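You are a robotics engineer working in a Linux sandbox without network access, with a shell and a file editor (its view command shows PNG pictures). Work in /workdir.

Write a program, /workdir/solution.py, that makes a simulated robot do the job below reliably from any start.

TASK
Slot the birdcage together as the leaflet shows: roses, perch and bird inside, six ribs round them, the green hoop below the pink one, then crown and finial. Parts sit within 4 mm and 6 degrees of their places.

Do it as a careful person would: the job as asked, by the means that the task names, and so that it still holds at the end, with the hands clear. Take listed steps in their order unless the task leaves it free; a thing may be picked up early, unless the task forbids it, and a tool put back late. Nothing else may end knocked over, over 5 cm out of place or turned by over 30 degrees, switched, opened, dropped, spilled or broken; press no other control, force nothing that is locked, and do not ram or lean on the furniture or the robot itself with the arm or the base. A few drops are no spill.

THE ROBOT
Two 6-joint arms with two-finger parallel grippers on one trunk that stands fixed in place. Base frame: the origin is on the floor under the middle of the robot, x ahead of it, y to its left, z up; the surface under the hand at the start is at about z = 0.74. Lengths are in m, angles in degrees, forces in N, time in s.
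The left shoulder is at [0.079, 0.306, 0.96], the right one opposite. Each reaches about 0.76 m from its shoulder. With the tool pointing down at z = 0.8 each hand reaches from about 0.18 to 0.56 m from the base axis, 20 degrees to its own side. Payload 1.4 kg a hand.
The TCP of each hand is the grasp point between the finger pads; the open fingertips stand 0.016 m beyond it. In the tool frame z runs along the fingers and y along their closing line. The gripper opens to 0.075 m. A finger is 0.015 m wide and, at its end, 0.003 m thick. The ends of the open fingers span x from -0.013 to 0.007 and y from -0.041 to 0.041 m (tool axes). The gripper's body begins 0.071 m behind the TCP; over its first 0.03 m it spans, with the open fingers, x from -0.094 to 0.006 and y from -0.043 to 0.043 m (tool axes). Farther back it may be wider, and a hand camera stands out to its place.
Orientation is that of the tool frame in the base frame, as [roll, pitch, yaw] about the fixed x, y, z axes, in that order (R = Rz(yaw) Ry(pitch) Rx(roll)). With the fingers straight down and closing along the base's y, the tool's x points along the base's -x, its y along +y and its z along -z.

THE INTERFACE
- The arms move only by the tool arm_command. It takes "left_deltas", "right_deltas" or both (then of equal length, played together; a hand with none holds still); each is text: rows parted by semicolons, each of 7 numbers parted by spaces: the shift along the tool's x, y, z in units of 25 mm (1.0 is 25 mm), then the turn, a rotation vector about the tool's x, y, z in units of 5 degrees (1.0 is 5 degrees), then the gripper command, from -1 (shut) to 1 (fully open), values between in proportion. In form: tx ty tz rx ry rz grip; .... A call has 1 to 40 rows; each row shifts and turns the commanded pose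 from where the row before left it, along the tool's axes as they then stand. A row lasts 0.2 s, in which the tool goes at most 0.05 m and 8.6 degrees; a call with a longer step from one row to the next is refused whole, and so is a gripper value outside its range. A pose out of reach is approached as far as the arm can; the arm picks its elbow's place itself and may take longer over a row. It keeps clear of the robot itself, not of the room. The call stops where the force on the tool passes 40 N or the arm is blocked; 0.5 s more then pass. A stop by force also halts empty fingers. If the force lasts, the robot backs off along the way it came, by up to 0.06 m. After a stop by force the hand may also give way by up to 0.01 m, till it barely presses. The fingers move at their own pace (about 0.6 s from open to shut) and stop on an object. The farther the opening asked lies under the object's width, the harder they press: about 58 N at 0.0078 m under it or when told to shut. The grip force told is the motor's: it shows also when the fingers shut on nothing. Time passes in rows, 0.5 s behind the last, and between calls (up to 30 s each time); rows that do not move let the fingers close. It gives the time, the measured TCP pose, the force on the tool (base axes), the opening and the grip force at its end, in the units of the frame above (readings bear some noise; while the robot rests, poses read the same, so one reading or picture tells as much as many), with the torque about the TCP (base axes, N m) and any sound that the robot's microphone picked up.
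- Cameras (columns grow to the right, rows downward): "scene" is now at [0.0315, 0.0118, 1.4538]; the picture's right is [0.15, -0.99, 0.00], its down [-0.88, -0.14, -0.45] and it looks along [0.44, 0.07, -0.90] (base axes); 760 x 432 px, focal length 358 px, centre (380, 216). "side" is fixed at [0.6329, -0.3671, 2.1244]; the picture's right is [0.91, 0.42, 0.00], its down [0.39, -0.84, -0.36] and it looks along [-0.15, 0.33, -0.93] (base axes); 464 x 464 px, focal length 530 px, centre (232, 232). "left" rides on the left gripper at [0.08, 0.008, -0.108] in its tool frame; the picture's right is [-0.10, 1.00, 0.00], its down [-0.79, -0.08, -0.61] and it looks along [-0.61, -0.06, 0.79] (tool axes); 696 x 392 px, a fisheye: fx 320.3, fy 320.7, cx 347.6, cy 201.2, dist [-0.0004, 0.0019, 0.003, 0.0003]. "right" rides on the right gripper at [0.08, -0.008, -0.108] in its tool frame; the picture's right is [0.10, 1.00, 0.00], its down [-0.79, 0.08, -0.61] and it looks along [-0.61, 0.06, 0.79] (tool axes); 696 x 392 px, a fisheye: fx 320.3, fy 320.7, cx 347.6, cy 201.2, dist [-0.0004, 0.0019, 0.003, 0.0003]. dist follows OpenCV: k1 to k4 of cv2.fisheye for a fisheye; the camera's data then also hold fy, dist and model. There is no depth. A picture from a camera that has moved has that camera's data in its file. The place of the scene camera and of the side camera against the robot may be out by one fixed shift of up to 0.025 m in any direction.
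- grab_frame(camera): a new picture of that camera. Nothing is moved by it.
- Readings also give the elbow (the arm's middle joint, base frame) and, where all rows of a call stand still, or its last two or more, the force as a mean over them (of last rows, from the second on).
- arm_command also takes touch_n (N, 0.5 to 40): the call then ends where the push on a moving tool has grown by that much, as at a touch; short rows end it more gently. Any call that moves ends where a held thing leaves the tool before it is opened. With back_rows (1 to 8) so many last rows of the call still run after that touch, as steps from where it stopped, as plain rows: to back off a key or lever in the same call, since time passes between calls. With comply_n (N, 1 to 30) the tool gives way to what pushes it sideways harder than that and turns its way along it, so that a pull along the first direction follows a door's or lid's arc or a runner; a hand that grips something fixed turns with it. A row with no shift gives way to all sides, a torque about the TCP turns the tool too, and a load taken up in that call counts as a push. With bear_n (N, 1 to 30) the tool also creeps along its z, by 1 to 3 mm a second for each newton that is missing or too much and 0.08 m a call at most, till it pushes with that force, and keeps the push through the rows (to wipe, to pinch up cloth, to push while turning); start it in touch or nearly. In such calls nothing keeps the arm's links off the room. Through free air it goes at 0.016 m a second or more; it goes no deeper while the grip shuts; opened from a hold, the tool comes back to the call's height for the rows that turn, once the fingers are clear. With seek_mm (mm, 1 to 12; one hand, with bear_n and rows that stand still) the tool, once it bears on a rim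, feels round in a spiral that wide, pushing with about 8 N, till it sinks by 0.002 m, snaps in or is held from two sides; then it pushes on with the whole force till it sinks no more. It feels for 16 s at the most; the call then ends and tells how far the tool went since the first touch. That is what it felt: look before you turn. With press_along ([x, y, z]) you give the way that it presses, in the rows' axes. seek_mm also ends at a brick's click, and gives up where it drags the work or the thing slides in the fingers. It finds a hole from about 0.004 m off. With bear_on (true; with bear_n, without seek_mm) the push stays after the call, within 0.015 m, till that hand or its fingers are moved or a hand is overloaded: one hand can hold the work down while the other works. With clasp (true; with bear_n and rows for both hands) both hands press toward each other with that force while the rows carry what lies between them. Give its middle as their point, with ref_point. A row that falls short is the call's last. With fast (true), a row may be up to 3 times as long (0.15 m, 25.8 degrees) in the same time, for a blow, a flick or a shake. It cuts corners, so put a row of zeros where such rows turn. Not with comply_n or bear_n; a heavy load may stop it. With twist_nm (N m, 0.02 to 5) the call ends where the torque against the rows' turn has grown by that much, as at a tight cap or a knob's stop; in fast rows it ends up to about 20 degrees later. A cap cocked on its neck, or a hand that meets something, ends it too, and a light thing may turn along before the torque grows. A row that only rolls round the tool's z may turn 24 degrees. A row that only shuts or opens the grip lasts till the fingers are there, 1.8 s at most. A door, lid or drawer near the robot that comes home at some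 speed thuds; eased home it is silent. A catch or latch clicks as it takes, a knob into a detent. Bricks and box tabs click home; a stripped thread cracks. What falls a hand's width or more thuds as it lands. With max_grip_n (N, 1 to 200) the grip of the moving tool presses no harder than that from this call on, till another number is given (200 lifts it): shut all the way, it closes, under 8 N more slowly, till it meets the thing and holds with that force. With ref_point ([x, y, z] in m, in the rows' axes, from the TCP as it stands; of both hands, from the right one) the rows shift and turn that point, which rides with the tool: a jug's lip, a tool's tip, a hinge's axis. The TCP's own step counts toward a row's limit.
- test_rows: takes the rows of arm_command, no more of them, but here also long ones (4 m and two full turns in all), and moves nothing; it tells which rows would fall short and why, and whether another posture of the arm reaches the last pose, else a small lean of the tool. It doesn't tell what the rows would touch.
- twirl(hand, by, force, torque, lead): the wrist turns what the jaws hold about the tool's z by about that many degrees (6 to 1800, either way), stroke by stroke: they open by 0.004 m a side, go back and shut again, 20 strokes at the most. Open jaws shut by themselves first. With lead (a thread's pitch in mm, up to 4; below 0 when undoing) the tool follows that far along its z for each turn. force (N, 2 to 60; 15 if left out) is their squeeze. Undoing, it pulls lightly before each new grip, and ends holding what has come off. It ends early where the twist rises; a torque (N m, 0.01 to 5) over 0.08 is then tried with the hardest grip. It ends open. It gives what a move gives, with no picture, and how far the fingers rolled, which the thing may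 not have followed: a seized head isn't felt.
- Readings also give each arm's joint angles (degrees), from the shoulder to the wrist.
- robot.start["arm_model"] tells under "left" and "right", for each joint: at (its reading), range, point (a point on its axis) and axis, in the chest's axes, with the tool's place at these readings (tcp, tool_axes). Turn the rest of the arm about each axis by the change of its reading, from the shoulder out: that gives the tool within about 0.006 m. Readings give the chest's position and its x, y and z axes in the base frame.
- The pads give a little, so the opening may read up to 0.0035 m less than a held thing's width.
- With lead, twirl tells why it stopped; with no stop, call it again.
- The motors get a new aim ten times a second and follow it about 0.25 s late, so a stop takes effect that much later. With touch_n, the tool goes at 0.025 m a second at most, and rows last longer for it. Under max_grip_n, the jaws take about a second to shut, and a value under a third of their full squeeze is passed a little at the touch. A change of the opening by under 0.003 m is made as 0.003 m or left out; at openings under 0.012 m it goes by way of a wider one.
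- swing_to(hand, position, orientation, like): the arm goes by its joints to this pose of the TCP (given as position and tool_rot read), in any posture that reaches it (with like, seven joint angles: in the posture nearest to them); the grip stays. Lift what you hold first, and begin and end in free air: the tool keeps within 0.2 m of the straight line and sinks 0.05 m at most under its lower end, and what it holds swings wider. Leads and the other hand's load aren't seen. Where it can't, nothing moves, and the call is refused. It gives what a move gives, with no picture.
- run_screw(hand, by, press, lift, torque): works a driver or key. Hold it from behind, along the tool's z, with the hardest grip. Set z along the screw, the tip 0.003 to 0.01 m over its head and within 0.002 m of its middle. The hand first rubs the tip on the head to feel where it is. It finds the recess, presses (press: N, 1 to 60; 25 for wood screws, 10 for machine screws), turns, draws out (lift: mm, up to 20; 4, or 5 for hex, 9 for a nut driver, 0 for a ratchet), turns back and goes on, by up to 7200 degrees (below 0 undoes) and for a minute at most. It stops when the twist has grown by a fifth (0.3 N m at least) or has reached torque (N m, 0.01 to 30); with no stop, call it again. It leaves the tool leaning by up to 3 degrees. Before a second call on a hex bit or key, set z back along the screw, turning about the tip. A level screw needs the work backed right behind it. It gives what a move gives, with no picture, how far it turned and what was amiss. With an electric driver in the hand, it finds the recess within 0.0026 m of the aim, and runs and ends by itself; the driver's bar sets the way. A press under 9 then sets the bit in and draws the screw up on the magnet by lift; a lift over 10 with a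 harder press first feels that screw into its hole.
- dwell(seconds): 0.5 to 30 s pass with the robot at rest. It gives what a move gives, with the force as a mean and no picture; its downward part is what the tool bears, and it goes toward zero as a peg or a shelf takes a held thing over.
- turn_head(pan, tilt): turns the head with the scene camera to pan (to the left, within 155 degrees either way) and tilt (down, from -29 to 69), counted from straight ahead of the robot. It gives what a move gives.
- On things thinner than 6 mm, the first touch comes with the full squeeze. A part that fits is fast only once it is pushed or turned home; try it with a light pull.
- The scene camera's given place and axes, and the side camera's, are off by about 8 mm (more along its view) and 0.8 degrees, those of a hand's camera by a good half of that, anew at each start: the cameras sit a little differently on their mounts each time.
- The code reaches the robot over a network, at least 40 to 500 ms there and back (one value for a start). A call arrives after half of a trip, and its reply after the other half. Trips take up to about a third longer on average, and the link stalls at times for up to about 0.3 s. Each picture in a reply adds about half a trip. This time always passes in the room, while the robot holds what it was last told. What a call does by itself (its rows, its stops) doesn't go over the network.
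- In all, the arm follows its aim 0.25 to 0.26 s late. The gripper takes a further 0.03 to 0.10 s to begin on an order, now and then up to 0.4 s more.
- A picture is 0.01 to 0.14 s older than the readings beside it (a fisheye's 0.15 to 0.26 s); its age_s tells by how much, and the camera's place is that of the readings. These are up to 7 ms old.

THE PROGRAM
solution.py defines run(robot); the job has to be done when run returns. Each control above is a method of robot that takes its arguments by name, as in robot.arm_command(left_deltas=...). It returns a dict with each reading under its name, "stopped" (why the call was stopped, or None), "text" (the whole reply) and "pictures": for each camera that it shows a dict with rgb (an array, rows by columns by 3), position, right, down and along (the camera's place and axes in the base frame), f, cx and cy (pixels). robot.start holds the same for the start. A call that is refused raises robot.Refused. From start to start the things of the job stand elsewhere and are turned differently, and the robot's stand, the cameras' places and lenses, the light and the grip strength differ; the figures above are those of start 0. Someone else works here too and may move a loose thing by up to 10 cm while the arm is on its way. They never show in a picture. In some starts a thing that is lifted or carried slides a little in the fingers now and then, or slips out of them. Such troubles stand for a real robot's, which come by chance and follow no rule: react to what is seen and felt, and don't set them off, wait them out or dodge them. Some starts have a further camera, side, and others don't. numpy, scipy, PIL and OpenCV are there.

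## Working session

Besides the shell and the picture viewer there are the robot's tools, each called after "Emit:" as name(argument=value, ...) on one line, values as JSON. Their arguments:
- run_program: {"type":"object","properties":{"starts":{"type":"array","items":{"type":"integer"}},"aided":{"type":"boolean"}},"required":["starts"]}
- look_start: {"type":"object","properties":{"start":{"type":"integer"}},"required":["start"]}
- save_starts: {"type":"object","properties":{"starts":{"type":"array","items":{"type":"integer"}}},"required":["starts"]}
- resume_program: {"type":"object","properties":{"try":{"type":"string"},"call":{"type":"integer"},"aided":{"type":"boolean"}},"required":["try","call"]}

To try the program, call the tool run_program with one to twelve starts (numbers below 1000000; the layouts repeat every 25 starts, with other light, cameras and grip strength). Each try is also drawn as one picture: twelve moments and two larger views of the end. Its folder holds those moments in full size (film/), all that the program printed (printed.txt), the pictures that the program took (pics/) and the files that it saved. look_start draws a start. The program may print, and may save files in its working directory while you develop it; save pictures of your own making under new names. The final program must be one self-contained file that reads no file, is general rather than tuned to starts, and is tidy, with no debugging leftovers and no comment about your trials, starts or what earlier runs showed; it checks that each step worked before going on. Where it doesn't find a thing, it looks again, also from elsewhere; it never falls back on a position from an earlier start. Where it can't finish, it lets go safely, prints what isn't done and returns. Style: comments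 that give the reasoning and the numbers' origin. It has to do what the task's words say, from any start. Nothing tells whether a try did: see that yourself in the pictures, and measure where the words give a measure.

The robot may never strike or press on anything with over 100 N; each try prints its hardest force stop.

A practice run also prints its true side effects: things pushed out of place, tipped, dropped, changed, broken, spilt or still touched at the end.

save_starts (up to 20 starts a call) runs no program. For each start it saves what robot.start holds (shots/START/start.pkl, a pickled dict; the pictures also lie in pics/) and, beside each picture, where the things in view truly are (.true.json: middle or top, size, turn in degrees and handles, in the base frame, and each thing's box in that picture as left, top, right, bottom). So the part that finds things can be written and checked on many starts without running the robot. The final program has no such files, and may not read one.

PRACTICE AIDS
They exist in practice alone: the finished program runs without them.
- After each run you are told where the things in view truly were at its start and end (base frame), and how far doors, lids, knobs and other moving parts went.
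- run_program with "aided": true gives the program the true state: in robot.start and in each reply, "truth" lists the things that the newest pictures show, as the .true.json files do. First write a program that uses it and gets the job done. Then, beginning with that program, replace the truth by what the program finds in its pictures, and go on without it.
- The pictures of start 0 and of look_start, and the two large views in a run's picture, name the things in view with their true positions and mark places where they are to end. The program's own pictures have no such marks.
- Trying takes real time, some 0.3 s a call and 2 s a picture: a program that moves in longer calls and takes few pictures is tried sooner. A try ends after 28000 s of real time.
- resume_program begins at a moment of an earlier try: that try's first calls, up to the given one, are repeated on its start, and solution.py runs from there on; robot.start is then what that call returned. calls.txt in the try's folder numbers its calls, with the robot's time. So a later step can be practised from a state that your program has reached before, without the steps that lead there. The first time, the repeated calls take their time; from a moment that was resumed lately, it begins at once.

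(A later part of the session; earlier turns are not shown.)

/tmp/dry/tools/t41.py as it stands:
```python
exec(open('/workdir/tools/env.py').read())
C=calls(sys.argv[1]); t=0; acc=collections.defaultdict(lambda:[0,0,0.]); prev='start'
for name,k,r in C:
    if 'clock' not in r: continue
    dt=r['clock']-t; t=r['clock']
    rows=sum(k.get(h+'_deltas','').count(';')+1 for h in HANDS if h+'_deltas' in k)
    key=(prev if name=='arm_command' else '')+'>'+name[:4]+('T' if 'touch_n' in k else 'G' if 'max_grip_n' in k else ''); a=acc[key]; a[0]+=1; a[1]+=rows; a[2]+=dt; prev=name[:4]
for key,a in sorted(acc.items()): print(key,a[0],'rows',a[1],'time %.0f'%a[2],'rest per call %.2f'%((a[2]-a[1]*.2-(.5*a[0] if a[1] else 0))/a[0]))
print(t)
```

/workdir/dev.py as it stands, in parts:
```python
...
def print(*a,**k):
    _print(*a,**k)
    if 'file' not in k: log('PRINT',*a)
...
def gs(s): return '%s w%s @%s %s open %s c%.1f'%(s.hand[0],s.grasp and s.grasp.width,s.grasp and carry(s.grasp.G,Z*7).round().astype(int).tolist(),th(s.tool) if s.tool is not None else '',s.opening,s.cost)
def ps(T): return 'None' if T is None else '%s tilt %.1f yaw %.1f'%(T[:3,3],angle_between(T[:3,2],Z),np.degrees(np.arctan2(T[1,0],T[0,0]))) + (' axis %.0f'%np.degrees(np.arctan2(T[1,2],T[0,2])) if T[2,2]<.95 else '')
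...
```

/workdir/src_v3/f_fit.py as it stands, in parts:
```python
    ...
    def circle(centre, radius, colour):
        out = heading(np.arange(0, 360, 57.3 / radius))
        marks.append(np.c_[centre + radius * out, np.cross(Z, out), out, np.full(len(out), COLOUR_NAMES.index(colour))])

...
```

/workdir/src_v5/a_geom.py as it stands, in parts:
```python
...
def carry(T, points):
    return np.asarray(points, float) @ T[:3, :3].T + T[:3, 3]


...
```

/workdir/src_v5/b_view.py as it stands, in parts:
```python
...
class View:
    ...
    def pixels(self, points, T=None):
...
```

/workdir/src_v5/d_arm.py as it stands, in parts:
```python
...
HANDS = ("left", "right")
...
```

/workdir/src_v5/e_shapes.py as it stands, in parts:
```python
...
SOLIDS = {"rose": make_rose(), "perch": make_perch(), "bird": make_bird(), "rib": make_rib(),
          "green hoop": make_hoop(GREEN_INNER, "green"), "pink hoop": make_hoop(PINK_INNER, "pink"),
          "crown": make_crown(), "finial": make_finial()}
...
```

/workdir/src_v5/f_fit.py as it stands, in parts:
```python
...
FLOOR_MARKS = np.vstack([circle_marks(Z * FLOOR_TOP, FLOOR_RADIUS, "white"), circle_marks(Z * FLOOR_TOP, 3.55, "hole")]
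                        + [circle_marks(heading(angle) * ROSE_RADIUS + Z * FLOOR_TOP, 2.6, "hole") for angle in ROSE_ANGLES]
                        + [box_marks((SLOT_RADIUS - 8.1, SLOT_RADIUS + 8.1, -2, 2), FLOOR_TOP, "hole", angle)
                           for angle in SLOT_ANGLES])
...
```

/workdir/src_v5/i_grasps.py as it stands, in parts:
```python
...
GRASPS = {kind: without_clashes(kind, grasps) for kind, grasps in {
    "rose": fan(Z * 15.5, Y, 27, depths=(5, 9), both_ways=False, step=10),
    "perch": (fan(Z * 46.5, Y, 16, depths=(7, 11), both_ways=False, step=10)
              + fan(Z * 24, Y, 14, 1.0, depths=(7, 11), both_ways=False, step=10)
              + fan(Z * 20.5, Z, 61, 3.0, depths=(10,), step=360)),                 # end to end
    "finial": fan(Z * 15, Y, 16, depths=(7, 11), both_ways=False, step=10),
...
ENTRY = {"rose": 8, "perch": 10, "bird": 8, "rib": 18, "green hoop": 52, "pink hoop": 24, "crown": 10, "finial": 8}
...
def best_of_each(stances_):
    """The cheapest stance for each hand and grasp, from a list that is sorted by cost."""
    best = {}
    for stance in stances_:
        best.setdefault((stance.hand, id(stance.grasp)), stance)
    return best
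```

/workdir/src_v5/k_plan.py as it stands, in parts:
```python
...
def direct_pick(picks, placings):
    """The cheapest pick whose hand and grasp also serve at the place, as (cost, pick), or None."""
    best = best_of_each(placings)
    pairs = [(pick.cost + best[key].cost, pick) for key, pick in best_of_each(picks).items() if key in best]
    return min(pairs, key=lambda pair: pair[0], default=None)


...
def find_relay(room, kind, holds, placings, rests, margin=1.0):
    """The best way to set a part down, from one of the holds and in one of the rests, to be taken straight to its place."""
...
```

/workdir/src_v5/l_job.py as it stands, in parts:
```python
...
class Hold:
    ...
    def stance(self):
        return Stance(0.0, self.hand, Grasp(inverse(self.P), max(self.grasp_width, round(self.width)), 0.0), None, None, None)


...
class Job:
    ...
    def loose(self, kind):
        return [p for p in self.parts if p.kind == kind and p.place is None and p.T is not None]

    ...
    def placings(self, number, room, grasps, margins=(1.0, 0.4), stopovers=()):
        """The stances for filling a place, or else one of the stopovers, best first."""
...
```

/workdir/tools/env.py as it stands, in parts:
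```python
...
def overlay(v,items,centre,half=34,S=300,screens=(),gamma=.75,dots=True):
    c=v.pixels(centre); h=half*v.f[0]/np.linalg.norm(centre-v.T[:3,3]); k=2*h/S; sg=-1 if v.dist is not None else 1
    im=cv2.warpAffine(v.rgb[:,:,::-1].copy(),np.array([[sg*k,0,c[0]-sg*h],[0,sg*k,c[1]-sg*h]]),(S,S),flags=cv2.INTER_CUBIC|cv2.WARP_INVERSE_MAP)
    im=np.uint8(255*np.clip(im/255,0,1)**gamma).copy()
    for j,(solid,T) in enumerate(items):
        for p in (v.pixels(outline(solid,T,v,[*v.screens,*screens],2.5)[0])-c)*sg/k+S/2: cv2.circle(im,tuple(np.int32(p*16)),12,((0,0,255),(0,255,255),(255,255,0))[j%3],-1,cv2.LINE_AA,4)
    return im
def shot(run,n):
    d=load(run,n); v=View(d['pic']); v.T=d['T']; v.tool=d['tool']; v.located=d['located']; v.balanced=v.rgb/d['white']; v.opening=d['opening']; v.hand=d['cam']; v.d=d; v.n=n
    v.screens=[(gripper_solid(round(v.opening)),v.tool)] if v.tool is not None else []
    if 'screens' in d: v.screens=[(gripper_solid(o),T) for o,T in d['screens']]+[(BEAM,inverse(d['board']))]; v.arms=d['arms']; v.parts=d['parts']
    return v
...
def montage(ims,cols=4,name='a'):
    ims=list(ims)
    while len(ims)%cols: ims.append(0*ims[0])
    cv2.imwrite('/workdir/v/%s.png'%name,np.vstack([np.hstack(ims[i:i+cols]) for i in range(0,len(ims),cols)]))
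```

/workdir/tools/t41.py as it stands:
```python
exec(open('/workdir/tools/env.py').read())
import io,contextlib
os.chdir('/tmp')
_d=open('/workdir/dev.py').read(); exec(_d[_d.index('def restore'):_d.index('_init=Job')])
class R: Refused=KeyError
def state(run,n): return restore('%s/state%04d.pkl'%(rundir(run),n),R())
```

```bash
cd /workdir && export OMP_NUM_THREADS=1 OPENBLAS_NUM_THREADS=1 && grep -E "#(25[0-9]|2[6-9][0-9]|30[0-9]) shot" runs/018_start59/log.txt | cut -c7-90 | sed 's/  */ /g' | tr '\n' ';'; cat tools/t49.py; cat src/e_shapes.py | sed -n 60,173p
```

```text
 #252 shot 98 r [ 0.1 -0.1 0.2 0.1 -0. -0. ] ; #253 shot 99 l [ 0.4 -0.1 -0.1 0.1 0. 0.1] ; #257 shot 100 r [-0.4 -0.4 -0.4 -0.1 0.1 -0.1] ; #258 shot 101 l [ 0. 0. -0. 0. 0. -0.] ; #263 shot 102 r [-0.2 0.2 -0.1 0. 0. 0.1] ; #264 shot 103 l [-0. -0.1 -0. -0. 0. -0.1] ; #270 shot 104 r [ 0.2 0.1 0.6 0. -0. 0. ] ; #271 shot 105 l [-0.1 0. -0.1 0. -0. -0. ] ; #274 shot 106 r [-0.4 -0.2 -0.1 -0.1 0. -0. ] ; #275 shot 107 l [-0. 0. -0. 0. -0. -0.] ; #279 shot 108 r [ 0.4 0.1 0.2 0. -0. 0. ] ; #280 shot 109 l [-0. 0. -0. 0. -0. -0.] ; #284 shot 110 r [ 0.2 -0.5 -0.6 0. 0. -0. ] ; #285 shot 111 l [-0. -0. -0. 0. -0. -0.] ; #289 shot 112 r [-0.3 -0.1 -0.8 -0. 0.2 -0.1] ; #290 shot 113 l [-0. -0. -0. 0. 0. -0.] ; #292 shot 114 r [ 0.2 0.1 0.6 0.1 -0.1 0. ] ; #293 shot 115 l [-0. -0. -0. 0. 0. -0.] ; #297 shot 116 r [ 0. 0.1 -0.1 -0. -0.1 0.1] ; #298 shot 117 l [-0. -0. -0. 0. 0. -0.] ; #302 shot 118 r [-0.1 0.4 0.7 0. -0.1 0.1] ; #303 shot 119 l [-0. -0. -0. 0. -0. -0.] ; #307 shot 120 r [ 0.3 -0.7 -1.1 -0. 0. -0.1] ; #308 shot 121 l [-0. -0. -0. -0. 0. -0.] ;# close crops with the held/any part outlined. usage: t49.py RUN kind half n n n ...   (suffix r = raw)
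exec(open('/workdir/tools/env.py').read())
run_,kind,half=sys.argv[1],sys.argv[2].replace('_',' '),float(sys.argv[3]); ims=[]
for a in sys.argv[4:]:
    v=shot(run_,int(a.rstrip('r'))); h=v.d['hold']
    i=h[1] if h and v.parts[h[1]][0]==kind else min((i for i,p in enumerate(v.parts) if p[0]==kind and p[1] is not None),key=lambda i:np.linalg.norm((v.parts[i][1]-v.T)[:3,3]))
    T=v.parts[i][1]
    if h and h[1]==i: T=v.d['screens'][HANDS.index(h[0])][1]@h[2]
    im=overlay(v,[] if a.endswith('r') else [(SOLIDS[kind],T)],carry(T,SOLIDS[kind].middle),half,S=380)
    cv2.putText(im,a+v.hand[0],(4,16),0,.55,(0,255,0),2); ims.append(im)
montage(ims,min(4,len(ims)))
        offsets = self.middles - eye
        along = rays @ offsets.T
        near = (np.sum(offsets ** 2, 1) - along ** 2 < self.radii ** 2) & (along > -self.radii)
        for k in np.nonzero(near.any(0))[0]:
            those, planes = np.nonzero(near[:, k])[0], self.planes[k]
            slope = rays[those] @ planes[:, :3].T
            at = -(planes[:, :3] @ eye + planes[:, 3]) / np.where(slope == 0, 1e-12, slope)
            enters, leaves = np.where(slope < 0, at, 0).max(1), np.where(slope >= 0, at, np.inf).min(1)
            hit = (enters < leaves) & (enters < distance[those])
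            distance[those[hit]], colour[those[hit]] = enters[hit], self.colours[k]
        return distance, colour


def lathe(profile, sides=20):
    """Corners of a body of revolution; profile is (z, radius) pairs. The polygon has the circle's mean radius."""
    ring = heading(np.arange(sides) * 360 / sides) * (1 + (np.pi / sides) ** 2 / 3)
    return np.vstack([ring * r + Z * z for z, r in profile])


def block(x, y, z):
    return np.array(list(itertools.product(x, y, z)), float)


def egg(centre, radii, pitch=0.0):
    ball = lathe([(np.sin(a), np.cos(a)) for a in np.radians(np.arange(-80, 81, 20))], 16) * 1.01
    return ball * radii @ turn(-Y * pitch).T + centre


def peg(radius, length, colour="wood"):
    return lathe([(-length, 0.5 * radius), (0.25 * radius - length, 0.85 * radius),
                  (0.6 * radius - length, radius), (0.5, radius)], 12), colour


def make_rose():
    return Solid([peg(2.25, 8, "stem"), (lathe([(0, 6.1), (2, 6.1), (5, 4.8), (7, 4.8)]), "stem"),
                  (lathe([(7, 5.5), (9.5, 8.8), (13, 11.6), (16.5, 13.2), (20, 10.5), (24, 5.5)]), "rose")],
                 rough=lambda p: np.interp(p[:, 2], [6, 13], [0, 1.5]))


def make_perch():
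    return Solid([peg(3.5, 10), (lathe([(0, 9), (3.5, 9), (6.5, 6)]), "gold"),
                  (lathe([(6, 6), (18, 6.8), (37, 5.8)]), "gold"), (lathe([(37, 5.8), (42, 8), (51, 8)]), "gold")])


def make_bird():
    tail = np.vstack([block([-13], [-4.5, 4.5], [11, 13.5]), block([-26], [-6, 6], [17, 19.5])])
    beak = lathe([(0, 2.2), (6.5, 0.3)], 8) @ turn(Y * 90).T + [19.5, 0, 26]
    return Solid([peg(2.5, 8), (lathe([(0, 6), (5, 5)]), "gold"), (egg([1, 0, 14], [17, 10, 11], 20), "blue"),
                  (egg([13.5, 0, 26.7], [7.2, 7.2, 7.2]), "blue"), (beak, "orange"), (tail, "blue"),
                  (egg([-2, 8.8, 15], [13, 2.2, 6], 10), "blue"), (egg([-2, -8.8, 15], [13, 2.2, 6], 10), "blue")])


def make_finial():
    return Solid([peg(2.5, 8), (lathe([(0, 6.5), (2, 6.5), (5, 3.5)]), "white"),
                  (lathe([(5, 3.5), (8, 6), (12, 7.7), (15, 8), (19, 7.4), (24, 5.2), (28, 2.5)]), "white"),
                  (lathe([(28, 2.5), (29.5, 3.6), (32, 0.6)], 12), "white")])


def make_crown():
    return Solid([(lathe([(0, 27.5), (11, 27.5), (15, 25), (18.5, 18), (20.5, 9), (21, 3)], 36), "gold")])


# A rib, as rungs from its outer to its inner edge: (distance from the cage's axis, height over the floor).
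RIB_RUNGS = np.array([
    [66, -18, 50, -18], [66, 0, 50, 0], [72, 0, 44.2, 0], [72, 2.5, 44.2, 2.5], [72, 7, 52.7, 7], [72, 25, 54.7, 25],
    [72, 35, 55, 35], [66, 35, 55, 35], [66, 42, 55.2, 42], [66, 70, 52.7, 70], [66, 87, 51.3, 87],
    [60, 87, 51.3, 87], [60, 105, 50.7, 105], [57.7, 119, 48.7, 117], [51.5, 131, 43.7, 127],
    [42, 142, 33.7, 137], [30.7, 149.5, 21.7, 143], [30.7, 155, 11, 144.5], [20.2, 155, 11, 155],
    [20.2, 161, 11, 161], [17.7, 164.7, 11, 165]])
RIB_THICKNESS = 4


def make_rib():
    """The origin is the middle of the tab at the shoulder; x points out of the cage."""
    pieces = []
    for low, high in zip(RIB_RUNGS, RIB_RUNGS[1:]):
        if (low[1::2] != high[1::2]).any():
            quad = np.r_[low, high].reshape(4, 2)
            pieces.append(([(r - SLOT_RADIUS, side * RIB_THICKNESS / 2, z) for r, z in quad for side in (-1, 1)], "white"))
    return Solid(pieces)


def make_hoop(inner, colour):
    """A flat ring 6 mm thick with a scalloped rim and two tabs along x."""
    pieces = [([heading(a + b) * r + Z * z for b in (-5, 5) for r in (inner + 0.15, inner + 10.5) for z in (0, 6)], colour)
              for a in range(0, 360, 10)]
    pieces += [(block([side * (inner + 8), side * (inner + 35)], [-7, 7], [0, 6]), colour) for side in (-1, 1)]
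    return Solid(pieces, rough=lambda p: 1.0 * (np.abs(np.hypot(p[:, 0], p[:, 1]) - inner - 10.5) < 2))


GREEN_INNER, PINK_INNER = 66.5, 60.5
SOLIDS = {"rose": make_rose(), "perch": make_perch(), "bird": make_bird(), "rib": make_rib(),
          "green hoop": make_hoop(GREEN_INNER, "green"), "pink hoop": make_hoop(PINK_INNER, "pink"),
          "crown": make_crown(), "finial": make_finial()}

WOODWORK = Solid([(block(box[:2], box[2:], [0, top]), "wood") for box, top in BATTENS])
FLOOR = Solid([(lathe([(0, FLOOR_RADIUS), (FLOOR_TOP, FLOOR_RADIUS)], 48), "white"),
               (lathe([(0, FLOOR_RADIUS + 4), (5, FLOOR_RADIUS + 4)], 48), "white")])

# A finger in the tool's frame, from its tip back: z, x of its back edge, thickness. Its front edge is at x = 6.
FINGER = np.array([[16, -5.4, 2.4], [8, -12.6, 3.85], [0, -19.2, 5.3], [-10, -26, 7], [-20, -37, 10.9],
                   [-33, -54, 16.3], [-48, -95, 22.6], [-66, -95, 28]])
FINGER_FRONT, WIDEST = 6, 75


@functools.lru_cache(64)
def gripper_solid(opening):
    pieces = [(block([-90, 5], [-48, 48], [-88, -62]), "dark"),
              (lathe([(-200, 29), (-88, 29)], 10) - X * 44, "dark")]
    for side in (-1, 1):
        for rows in (FINGER[:4], FINGER[3:6], FINGER[5:]):
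            pieces.append(([(x, side * (opening / 2 + y), z) for z, back, thick in rows
                            for x in (FINGER_FRONT, back) for y in (0, thick)], "dark"))
    return Solid(pieces)
```

```bash
cd /workdir && export OMP_NUM_THREADS=1 OPENBLAS_NUM_THREADS=1 && cat > tools/t65.py <<'EOF'
# crops round the held part's tip with the slot/hole marks. usage: t65.py RUN half n n ...  (suffix r = raw)
exec(open('/workdir/tools/env.py').read())
run_,half=sys.argv[1],float(sys.argv[2]); ims=[]
for a in sys.argv[3:]:
    v=shot(run_,int(a.rstrip('r'))); h=v.d['hold']; kind=v.parts[h[1]][0]; T=v.d['screens'][HANDS.index(h[0])][1]@h[2]
    c=carry(T,-Z*ENTRY[kind]); raw=a.endswith('r'); S=380
    im=overlay(v,[] if raw else [(SOLIDS[kind],T)],c,half,S=S,gamma=1.0)
    if not raw:
        cp=v.pixels(c); hh=half*v.f[0]/np.linalg.norm(c-v.T[:3,3]); k=2*hh/S
        for p in -(v.pixels(carry(v.d['floor'],FLOOR_MARKS[:,:3]))-cp)/k+S/2: cv2.circle(im,tuple(np.int32(p*16)),10,(0,255,0),-1,cv2.LINE_AA,4)
    cv2.putText(im,a+v.hand[0],(4,16),0,.55,(0,255,0),2); ims.append(im)
montage(ims,min(4,len(ims)))
EOF
python tools/t65.py 18s59 30 100r 100 101r 101 108r 108 109r 109 114r 114 115r 115
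```

```text
(no output)
```

View /workdir/v/a.png

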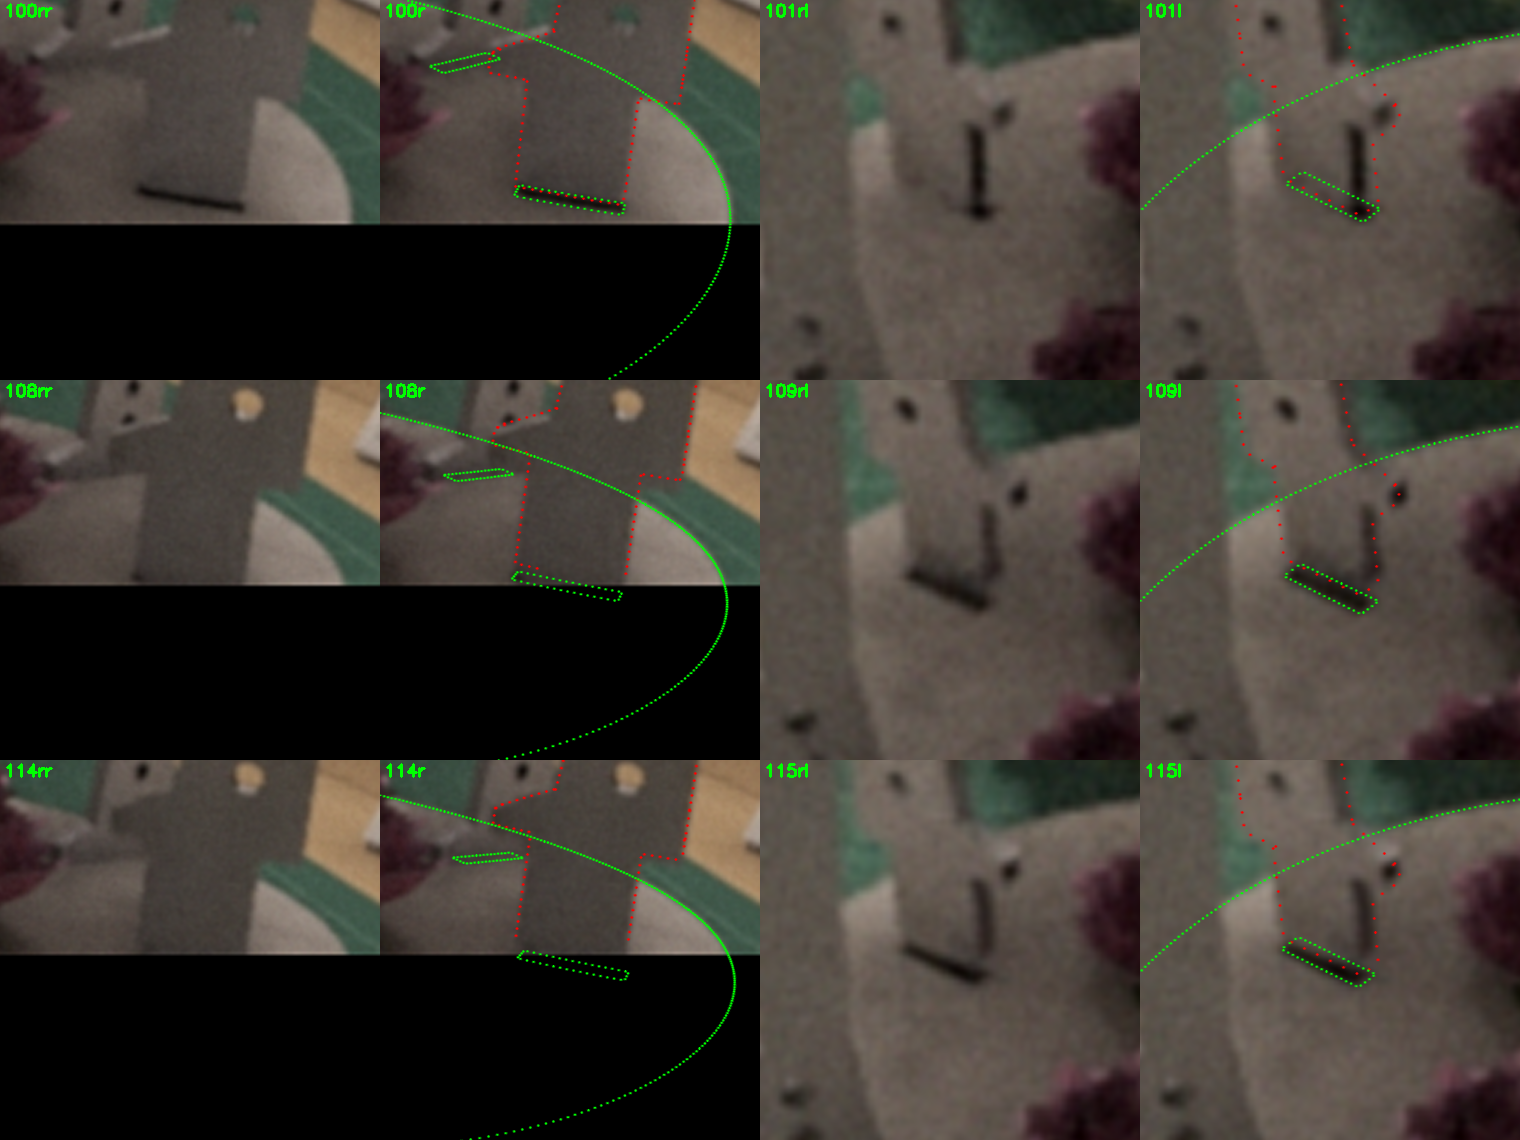

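```bash
cd /workdir && export OMP_NUM_THREADS=1 OPENBLAS_NUM_THREADS=1 && cat > tools/t64.py <<'EOF'
exec(open('/workdir/tools/t41.py').read().split('if __name__')[0])
number=2; kind='rose'
J=state('18s51',69); part=J.loose(kind)[0]
room=J.room(); pl=J.placings(number,room,GRASPS[kind]); print(len(pl))
for s in list(best_of_each(pl).values())[:30]: print(' place',gs(s))
picks=J.picks(part); d=direct_pick(picks,pl); print(ps(part.T),len(picks),'direct',d and (d[0],gs(d[1])))
for n in (76,90):
    J=state('18s51',n); hold=J.hold; room=J.room(hold.part); held=hold.stance(); print('held',gs(held))
    print([gs(s) for s in J.placings(number,room,[held.grasp],[0.4])][:5])
    r=find_relay(room,kind,[held],J.placings(number,room,GRASPS[kind]),[hold.rest],0.4); print(r and r.cost)
EOF
python tools/t64.py;  awk '$1>=1650 && $1<=1850' runs/018_start51/log.txt | grep -vE "#[0-9]+ (arm|shot [0-9]+ . \[)" | cut -c7-170 | sed 's/  */ /g' | grep -E "insert|pick|push|verify|set_down"
```

```text
206
 place r w27 @[-2, 0, 15] 60/60/r-9 open 45 c1.9
 place l w27 @[-2, 0, 16] 40/-45/r-6 open 45 c1.9
 place r w27 @[-2, 0, 16] 40/-45/r-6 open 45 c1.9
 place r w27 @[-2, 0, 16] 50/60/r-8 open 45 c1.9
 place l w27 @[-2, 0, 16] 50/-60/r-8 open 45 c1.9
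 place r w27 @[-2, 0, 16] 30/0/r-5 open 45 c2.0
 place l w27 @[-2, 0, 16] 30/-30/r-5 open 45 c2.0
 place r w27 @[-2, 0, 17] 20/-30/r-3 open 45 c2.1
 place r w27 @[-2, 0, 17] 10/15/r-2 open 45 c2.1
 place r w27 @[-2, 0, 17] 0/120/r0 open 45 c2.3
 place r w27 @[-1, 0, 18] 10/-60/r2 open 45 c2.6
 place l w27 @[-2, 0, 17] 20/-45/r-3 open 45 c2.7
 place r w27 @[-3, 0, 13] 0/120/r0 open 45 c2.8
 place r w27 @[0, 0, 12] 60/60/r-9 open 45 c2.8
 place r w27 @[-2, 0, 13] 10/15/r-2 open 45 c2.9
 place r w27 @[-1, 0, 18] 20/-45/r3 open 45 c3.0
 place r w27 @[0, 0, 18] 30/-45/r5 open 45 c3.0
 place r w27 @[-3, 0, 14] 10/-60/r2 open 45 c3.1
 place r w27 @[0, 0, 18] 40/-45/r6 open 45 c3.1
 place r w27 @[-3, 0, 16] 40/-45/r6 open 45 c3.3
 place r w27 @[-2, 0, 13] 20/75/r-3 open 45 c3.3
 place r w27 @[-3, 0, 15] 30/-45/r5 open 45 c3.4
 place r w27 @[-3, 0, 15] 20/-45/r3 open 45 c3.5
 place l w27 @[-2, 0, 13] 20/-45/r-3 open 45 c4.0
 place l w27 @[0, 0, 18] 40/15/r6 open 45 c5.2
 place l w27 @[0, 0, 18] 30/15/r5 open 45 c5.3
 place l w27 @[-3, 0, 16] 40/15/r6 open 45 c5.6
 place l w27 @[-3, 0, 15] 30/15/r5 open 45 c5.7
 place l w27 @[-1, 0, 12] 30/-45/r-5 open 33 c6.4
 place r w27 @[-1, 0, 12] 30/-45/r-5 open 33 c6.4
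[-81.9 102.7   5.4] tilt 61.0 yaw 118.6 49 direct (np.float64(3.7803629817921713), 'r w27 @[-2, 0, 15] 1/-61/r0 open 45 c1.9')
held r w27 @[-1, 0, 14]  open None c0.0
[]
5.718255764943025
held r w27 @[-3, 0, 16]  open None c0.0
['l w27 @[-3, 0, 16] 62/-76/r-9 open 45 c6.5', 'l w27 @[-3, 0, 16] 62/-61/r-9 open 45 c6.5', 'r w27 @[-3, 0, 16] 62/59/r-9 open 45 c6.5']
5.3262936349163805
 set_down r w27 @[-3, 0, 15] 2/112/r0 open 45 c1.6
 pick rose at [-80.4 104.2 5.4] tilt 61.0 yaw 125.1 axis 125: r w27 @[-2, 0, 15] 1/-55/r0 open 45 c1.8
 set_down r w27 @[-2, 0, 15] 1/107/r0 open 45 c1.7
 pick rose at [-80.4 103.4 5.4] tilt 61.0 yaw 125.2 axis 125: r w27 @[-2, 0, 15] 1/-55/r0 open 45 c1.8
 insert r w27 @[-3, 0, 16] 57/60/r-8 open 45 c1.7
 push 9.63
 =verify rose off [0.9 2.2]
 pick perch at [-195. 55.3 9.1] tilt 91.0 yaw 90.7 axis -89: r w14 @[4, 0, 25] 15/4/r0 open 20 c6.6
```

```bash
cd /workdir && awk '/FILL 4/{f=1} /FILL 5/{f=0} f' runs/018_start57/log.txt | grep -vE "#[0-9]+ (arm|shot [0-9]+ . \[)" | grep -vE "=refit|fetch|pass_on|=watch" | cut -c7-170 | sed 's/  */ /g' | head -60; echo ======; awk '/FILL 14/{f=1} f' runs/018_start60/log.txt | grep -vE "#[0-9]+ (shot [0-9]+ . \[)" | cut -c7-200 | sed 's/  */ /g; s/ w [0-9.]*\/[0-9]*N//' | head -90
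```

```text
FILL 4 bird t=308
 pick bird at [-113.5 -263.2 14.4] tilt 102.3 yaw 158.0 axis 67: r w53 @[0, 4, 19] 19/47/r-3 open 71 c3.8
 =sight True [-114.1 -263.3 14.8] tilt 103.8 yaw 156.5 axis 66
PRINT Trying again, as the fingers shut to 14 mm on the bird
 audit [state 134] t=328
 pick bird at [-114.1 -263.3 14.8] tilt 103.8 yaw 156.5 axis 66: r w53 @[0, 5, 20] 17/44/r3 open 71 c3.8
 =sight True [-136. -261.8 7.4] tilt 74.3 yaw 85.2 axis -1
 pick bird at [-136. -261.8 7.4] tilt 74.3 yaw 85.2 axis -1: r w23 @[8, 5, 20] 12/-97/r2 open 41 c2.7
 =sight True [-136.2 -262.1 7.4] tilt 74.1 yaw 85.1 axis -0
 =measure sup 0.81 dP [-1. 0.4 2.7 3.2 1. 1.8] [-136.8 -260.7 33.2] tilt 71.8 yaw 83.1 axis -1
 insert r w23 @[6, 7, 20] 71/-4/r-5 open 41 c8.5
 RRT 3 67 deg
 =measure sup 0.64 dP [ 0.6 -0.2 -1.1 0.9 -0.8 0.2] tip [-1.5 -0. ] h 18.6 lean [ -1.1 -0.6 150.2]
 =measure sup 0.62 dP [ 0.1 0. -0.2 0.1 0.2 0.2] tip [-0.2 0.3] h 10.3 lean [ 0. 0.2 149.7]
 push 10.22
 =measure sup 0.60 dP [ 0.2 0.3 -0.3 0.8 1.6 0.6] tip [ 1.4 -0.2] h -0.1 lean [ -0.5 -0.7 147.5]
 pick bird at [ 1.4 0.1 74.6] tilt 2.1 yaw 79.6: r w22 @[-3, 0, 14] 16/73/r-3 open 40 c1.4
 =sight True [ 0.6 -0.2 74.6] tilt 1.0 yaw 81.2
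 =measure sup 0.91 dP [-0.1 -0.1 -0.7 0.7 1.2 -0.5] tip [-0.7 0.9] h 29.5 lean [ -2.2 0.7 151.6]
 insert r w22 @[-3, 0, 13] 16/-72/r-3 open 40 c2.2
 =measure sup 0.56 dP [-0.2 0.2 -0.2 -0.4 -0.2 0.2] tip [-0.1 2.1] h 19.4 lean [ 0.4 -0.5 0.4]
 =measure sup 0.54 dP [-0.1 -0. 0.1 0.1 -0.6 0.3] tip [-0.3 0.4] h 11.0 lean [-0.5 -0.5 -0.1]
 push 11.11
 =measure sup 0.53 dP [ 0.8 0.1 -0.7 -0.2 1.7 -0.1] tip [ 0.8 -0.4] h 0.2 lean [ 1.1 0.2 -0.3]
 =verify bird off [1.6 0.8]
 audit [state 186] t=458
======
FILL 14 finial t=1122
 fetch [state 568] t=1122
 pick finial at [-224.8 -54.1 2.1] tilt 90.0 yaw 148.2 axis 148: r w16 @[4, 0, 16] 15/-122/r0 open 26 c5.6
 #569 arm l 11 F [2. 2. 0.] 
 #570 arm r 15 F [-0. 1. 0.] 
 =sight True [-225.2 -55.1 2.1] tilt 90.0 yaw 146.0 axis 146
 #572 arm r 1 F [0. 1. 0.] 
 #573 arm r 8 {'touch_n': 10} F [-0. -0. 0.] 
 #574 arm r 1 {'max_grip_n': 7} F [-0. -0. -0.] 
 #575 arm r 1 {'max_grip_n': 200} F [0. 1. 0.] 
 #576 arm r 4 F [ 1. -0. -2.] 
 =measure sup 0.66 dP [ 1. -0.3 -0. 0.4 -0.1 0.5] [-226.6 -55.6 32.1] tilt 90.2 yaw -92.5 axis 146
 pass_on [state 577] t=1143
 set_down r w16 @[-5, -1, 14] 1/168/r0 open 34 c2.1
 #578 arm r 19 F [ 3. 2. -1.] 
 =measure sup 0.91 dP [-0.4 0.1 0.2 -0.1 -0.3 -0.7] [-91.8 103.1 22.3] tilt 90.1 yaw 145.8 axis -124
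 #580 arm r 5 {'touch_n': 10} F [-0. -0. 2.] 
 #581 arm r 1 {'max_grip_n': 200} F [ 0. -0. -0.] 
 #582 arm r 4 F [-3. -2. 0.] 
 =sight True [-82.2 98.7 8.1] tilt 90.0 yaw -123.8 axis -124
 fetch [state 583] t=1156
 pick finial at [-82.2 98.7 8.1] tilt 90.0 yaw -123.8 axis -124: l w16 @[-4, 0, 14] 15/-34/r0 open 26 c5.6
 RRT 3 80 deg
 #584 arm r 18 F [ 1. -1. 2.] 
 #585 arm l 18 F [ 1. -0. 0.] 
 =sight True [-82.3 98.5 8.1] tilt 90.0 yaw -123.7 axis -124
 #587 arm l 8 {'touch_n': 10} F [-4. 2. 5.] 
 #588 arm l 1 F [-3. 2. 5.] 
 #589 arm l 1 F [-2. 2. 5.] 
 #590 arm l 1 {'max_grip_n': 7} F [-2. 1. 2.] 
 #591 arm l 1 {'max_grip_n': 200} F [ 1. -1. 2.] 
 #592 arm l 4 F [ 0. 0. -1.] 
 =measure sup 0.68 dP [-0.5 0.7 0. 0. -0.2 0.7] [-81.2 97.5 35.1] tilt 90.0 yaw 3.4 axis -125
 pass_on [state 593] t=1179
 insert l w16 @[-4, -1, 14] 90/-75/r-10 open 34 c2.7
 #594 arm l 23 F [-1. 0. 0.] 
 #595 arm r 10 F [ 1. -0. 0.] 
 =watch True 60/0/r-9 [-23. -52. 260.]
 #596 shot 242 l NOT LOCATED 
 #597 shot 243 r NOT LOCATED 
 =measure sup 0.38 dP [ 0.1 0. 0.2 0.1 0. -0.7] tip [-0.1 1.1] h 17.8 lean [0. 1.2]
 =refit crown sup 0.00 n 0 off [ 0.2 2. -0.5] 0.40
 #598 arm l 2 {'touch_n': 15.0} F [0. 1. 0.] 
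 #599 arm l 1 F [ 1. -0. 0.] 
 #600 shot 244 l NOT LOCATED 
 #601 shot 245 r NOT LOCATED 
 =measure sup 0.30 dP [-0. -0. -0.1 0. 0.2 0.2] tip [0.1 0.5] h 11.2 lean [-0.1 -0.4]
 =refit crown sup 0.00 n 0 off [ 0.2 2. -0.5] 0.40
 push 11.18
 #602 arm l 14 F [ 3. -1. -0.] 
 #603 arm l 2 F [0. 0. 2.] 
 #604 shot 246 l NOT LOCATED 
 #605 shot 247 r NOT LOCATED 
 =measure sup 0.51 dP [ 0. 0.3 0. -0.2 0.1 0.5] tip [ 1.4 -0.6] h 1.7 lean [-0.3 -1.7]
 =refit crown sup 0.00 n 0 off [ 0.2 2. -0.5] 0.40
 #606 arm l 1 {'touch_n': 20} F [-1. 1. 1.] 
 #607 shot 248 l NOT LOCATED 
 #608 shot 249 r NOT LOCATED 
 =measure sup 0.51 dP [-0. 0.2 0.1 -0.1 -0.1 0.6] tip [ 1.8 -0.3] h 2.0 lean [-0.2 -2.1]
 =refit crown sup 0.00 n 0 off [ 0.2 2. -0.5] 0.40
 #609 arm l 2 F [ 2. -0. 1.] 
 #610 shot 250 l NOT LOCATED 
 #611 shot 251 r NOT LOCATED 
 =measure sup 0.49 dP [-0.1 0.3 0.1 -0. 0.1 0.9] tip [-0.3 -0.8] h 2.3 lean [-0. -3.]
 =refit crown sup 0.00 n 0 off [ 0.2 2. -0.5] 0.40
 #612 arm l 1 {'max_grip_n': 200} F [-1. -0. 1.] 
 #613 arm l 4 F [ 2. -1. -1.] 
 #614 shot 252 l NOT LOCATED 
 #615 shot 253 r NOT LOCATED 
 =refit finial sup 0.00 n 0 off [ -0.4 1.3 202.9] tilt 3.0 yaw -89.7
PRINT Trying again, as the finial is not to be seen in its place
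 search finial
 #616 arm l 17 F [ 0. 0. -0.] 
 #617 arm r 10 F [-0. 1. -2.] 
 #620 shot 256 s 
 =search lost []
 audit [state 620] t=1224
 #621 arm l 14 F [-3. 2. -1.] 
 =watch True 23/-60/r-4 [-49. 61. 221.]
 #623 arm r 9 F [-3. -1. -1.] 
 =watch True 12/1/r-2 [-29. -89. 222.]
 =refit rose sup 0.89 n 21 off [-0.3 1.8 -0.7] 0.80
 =refit rose sup 0.85 n 26 off [-0.4 1.7 -0.4] 1.90
 =refit rose sup 0.85 n 18 off [-0.3 2.4 -0.5] 1.20
 =refit perch sup 0.86 n 39 off [ 0.2 2.1 -0.9] 0.10
 =refit bird sup 0.87 n 159 off [ 0.3 1.5 -1.6] 1.20
 =refit rib sup 0.76 n 89 off [-0.5 1.8 -1.3] 0.50
 =refit rib sup 0.70 n 74 off [0.3 1.7 0.9] 0.80
 =refit rib sup 0.66 n 88 off [ 0.3 1.9 -0.6] 0.70
 =refit rib sup 0.77 n 165 off [ 1. 1.7 -0.3] 0.20
```

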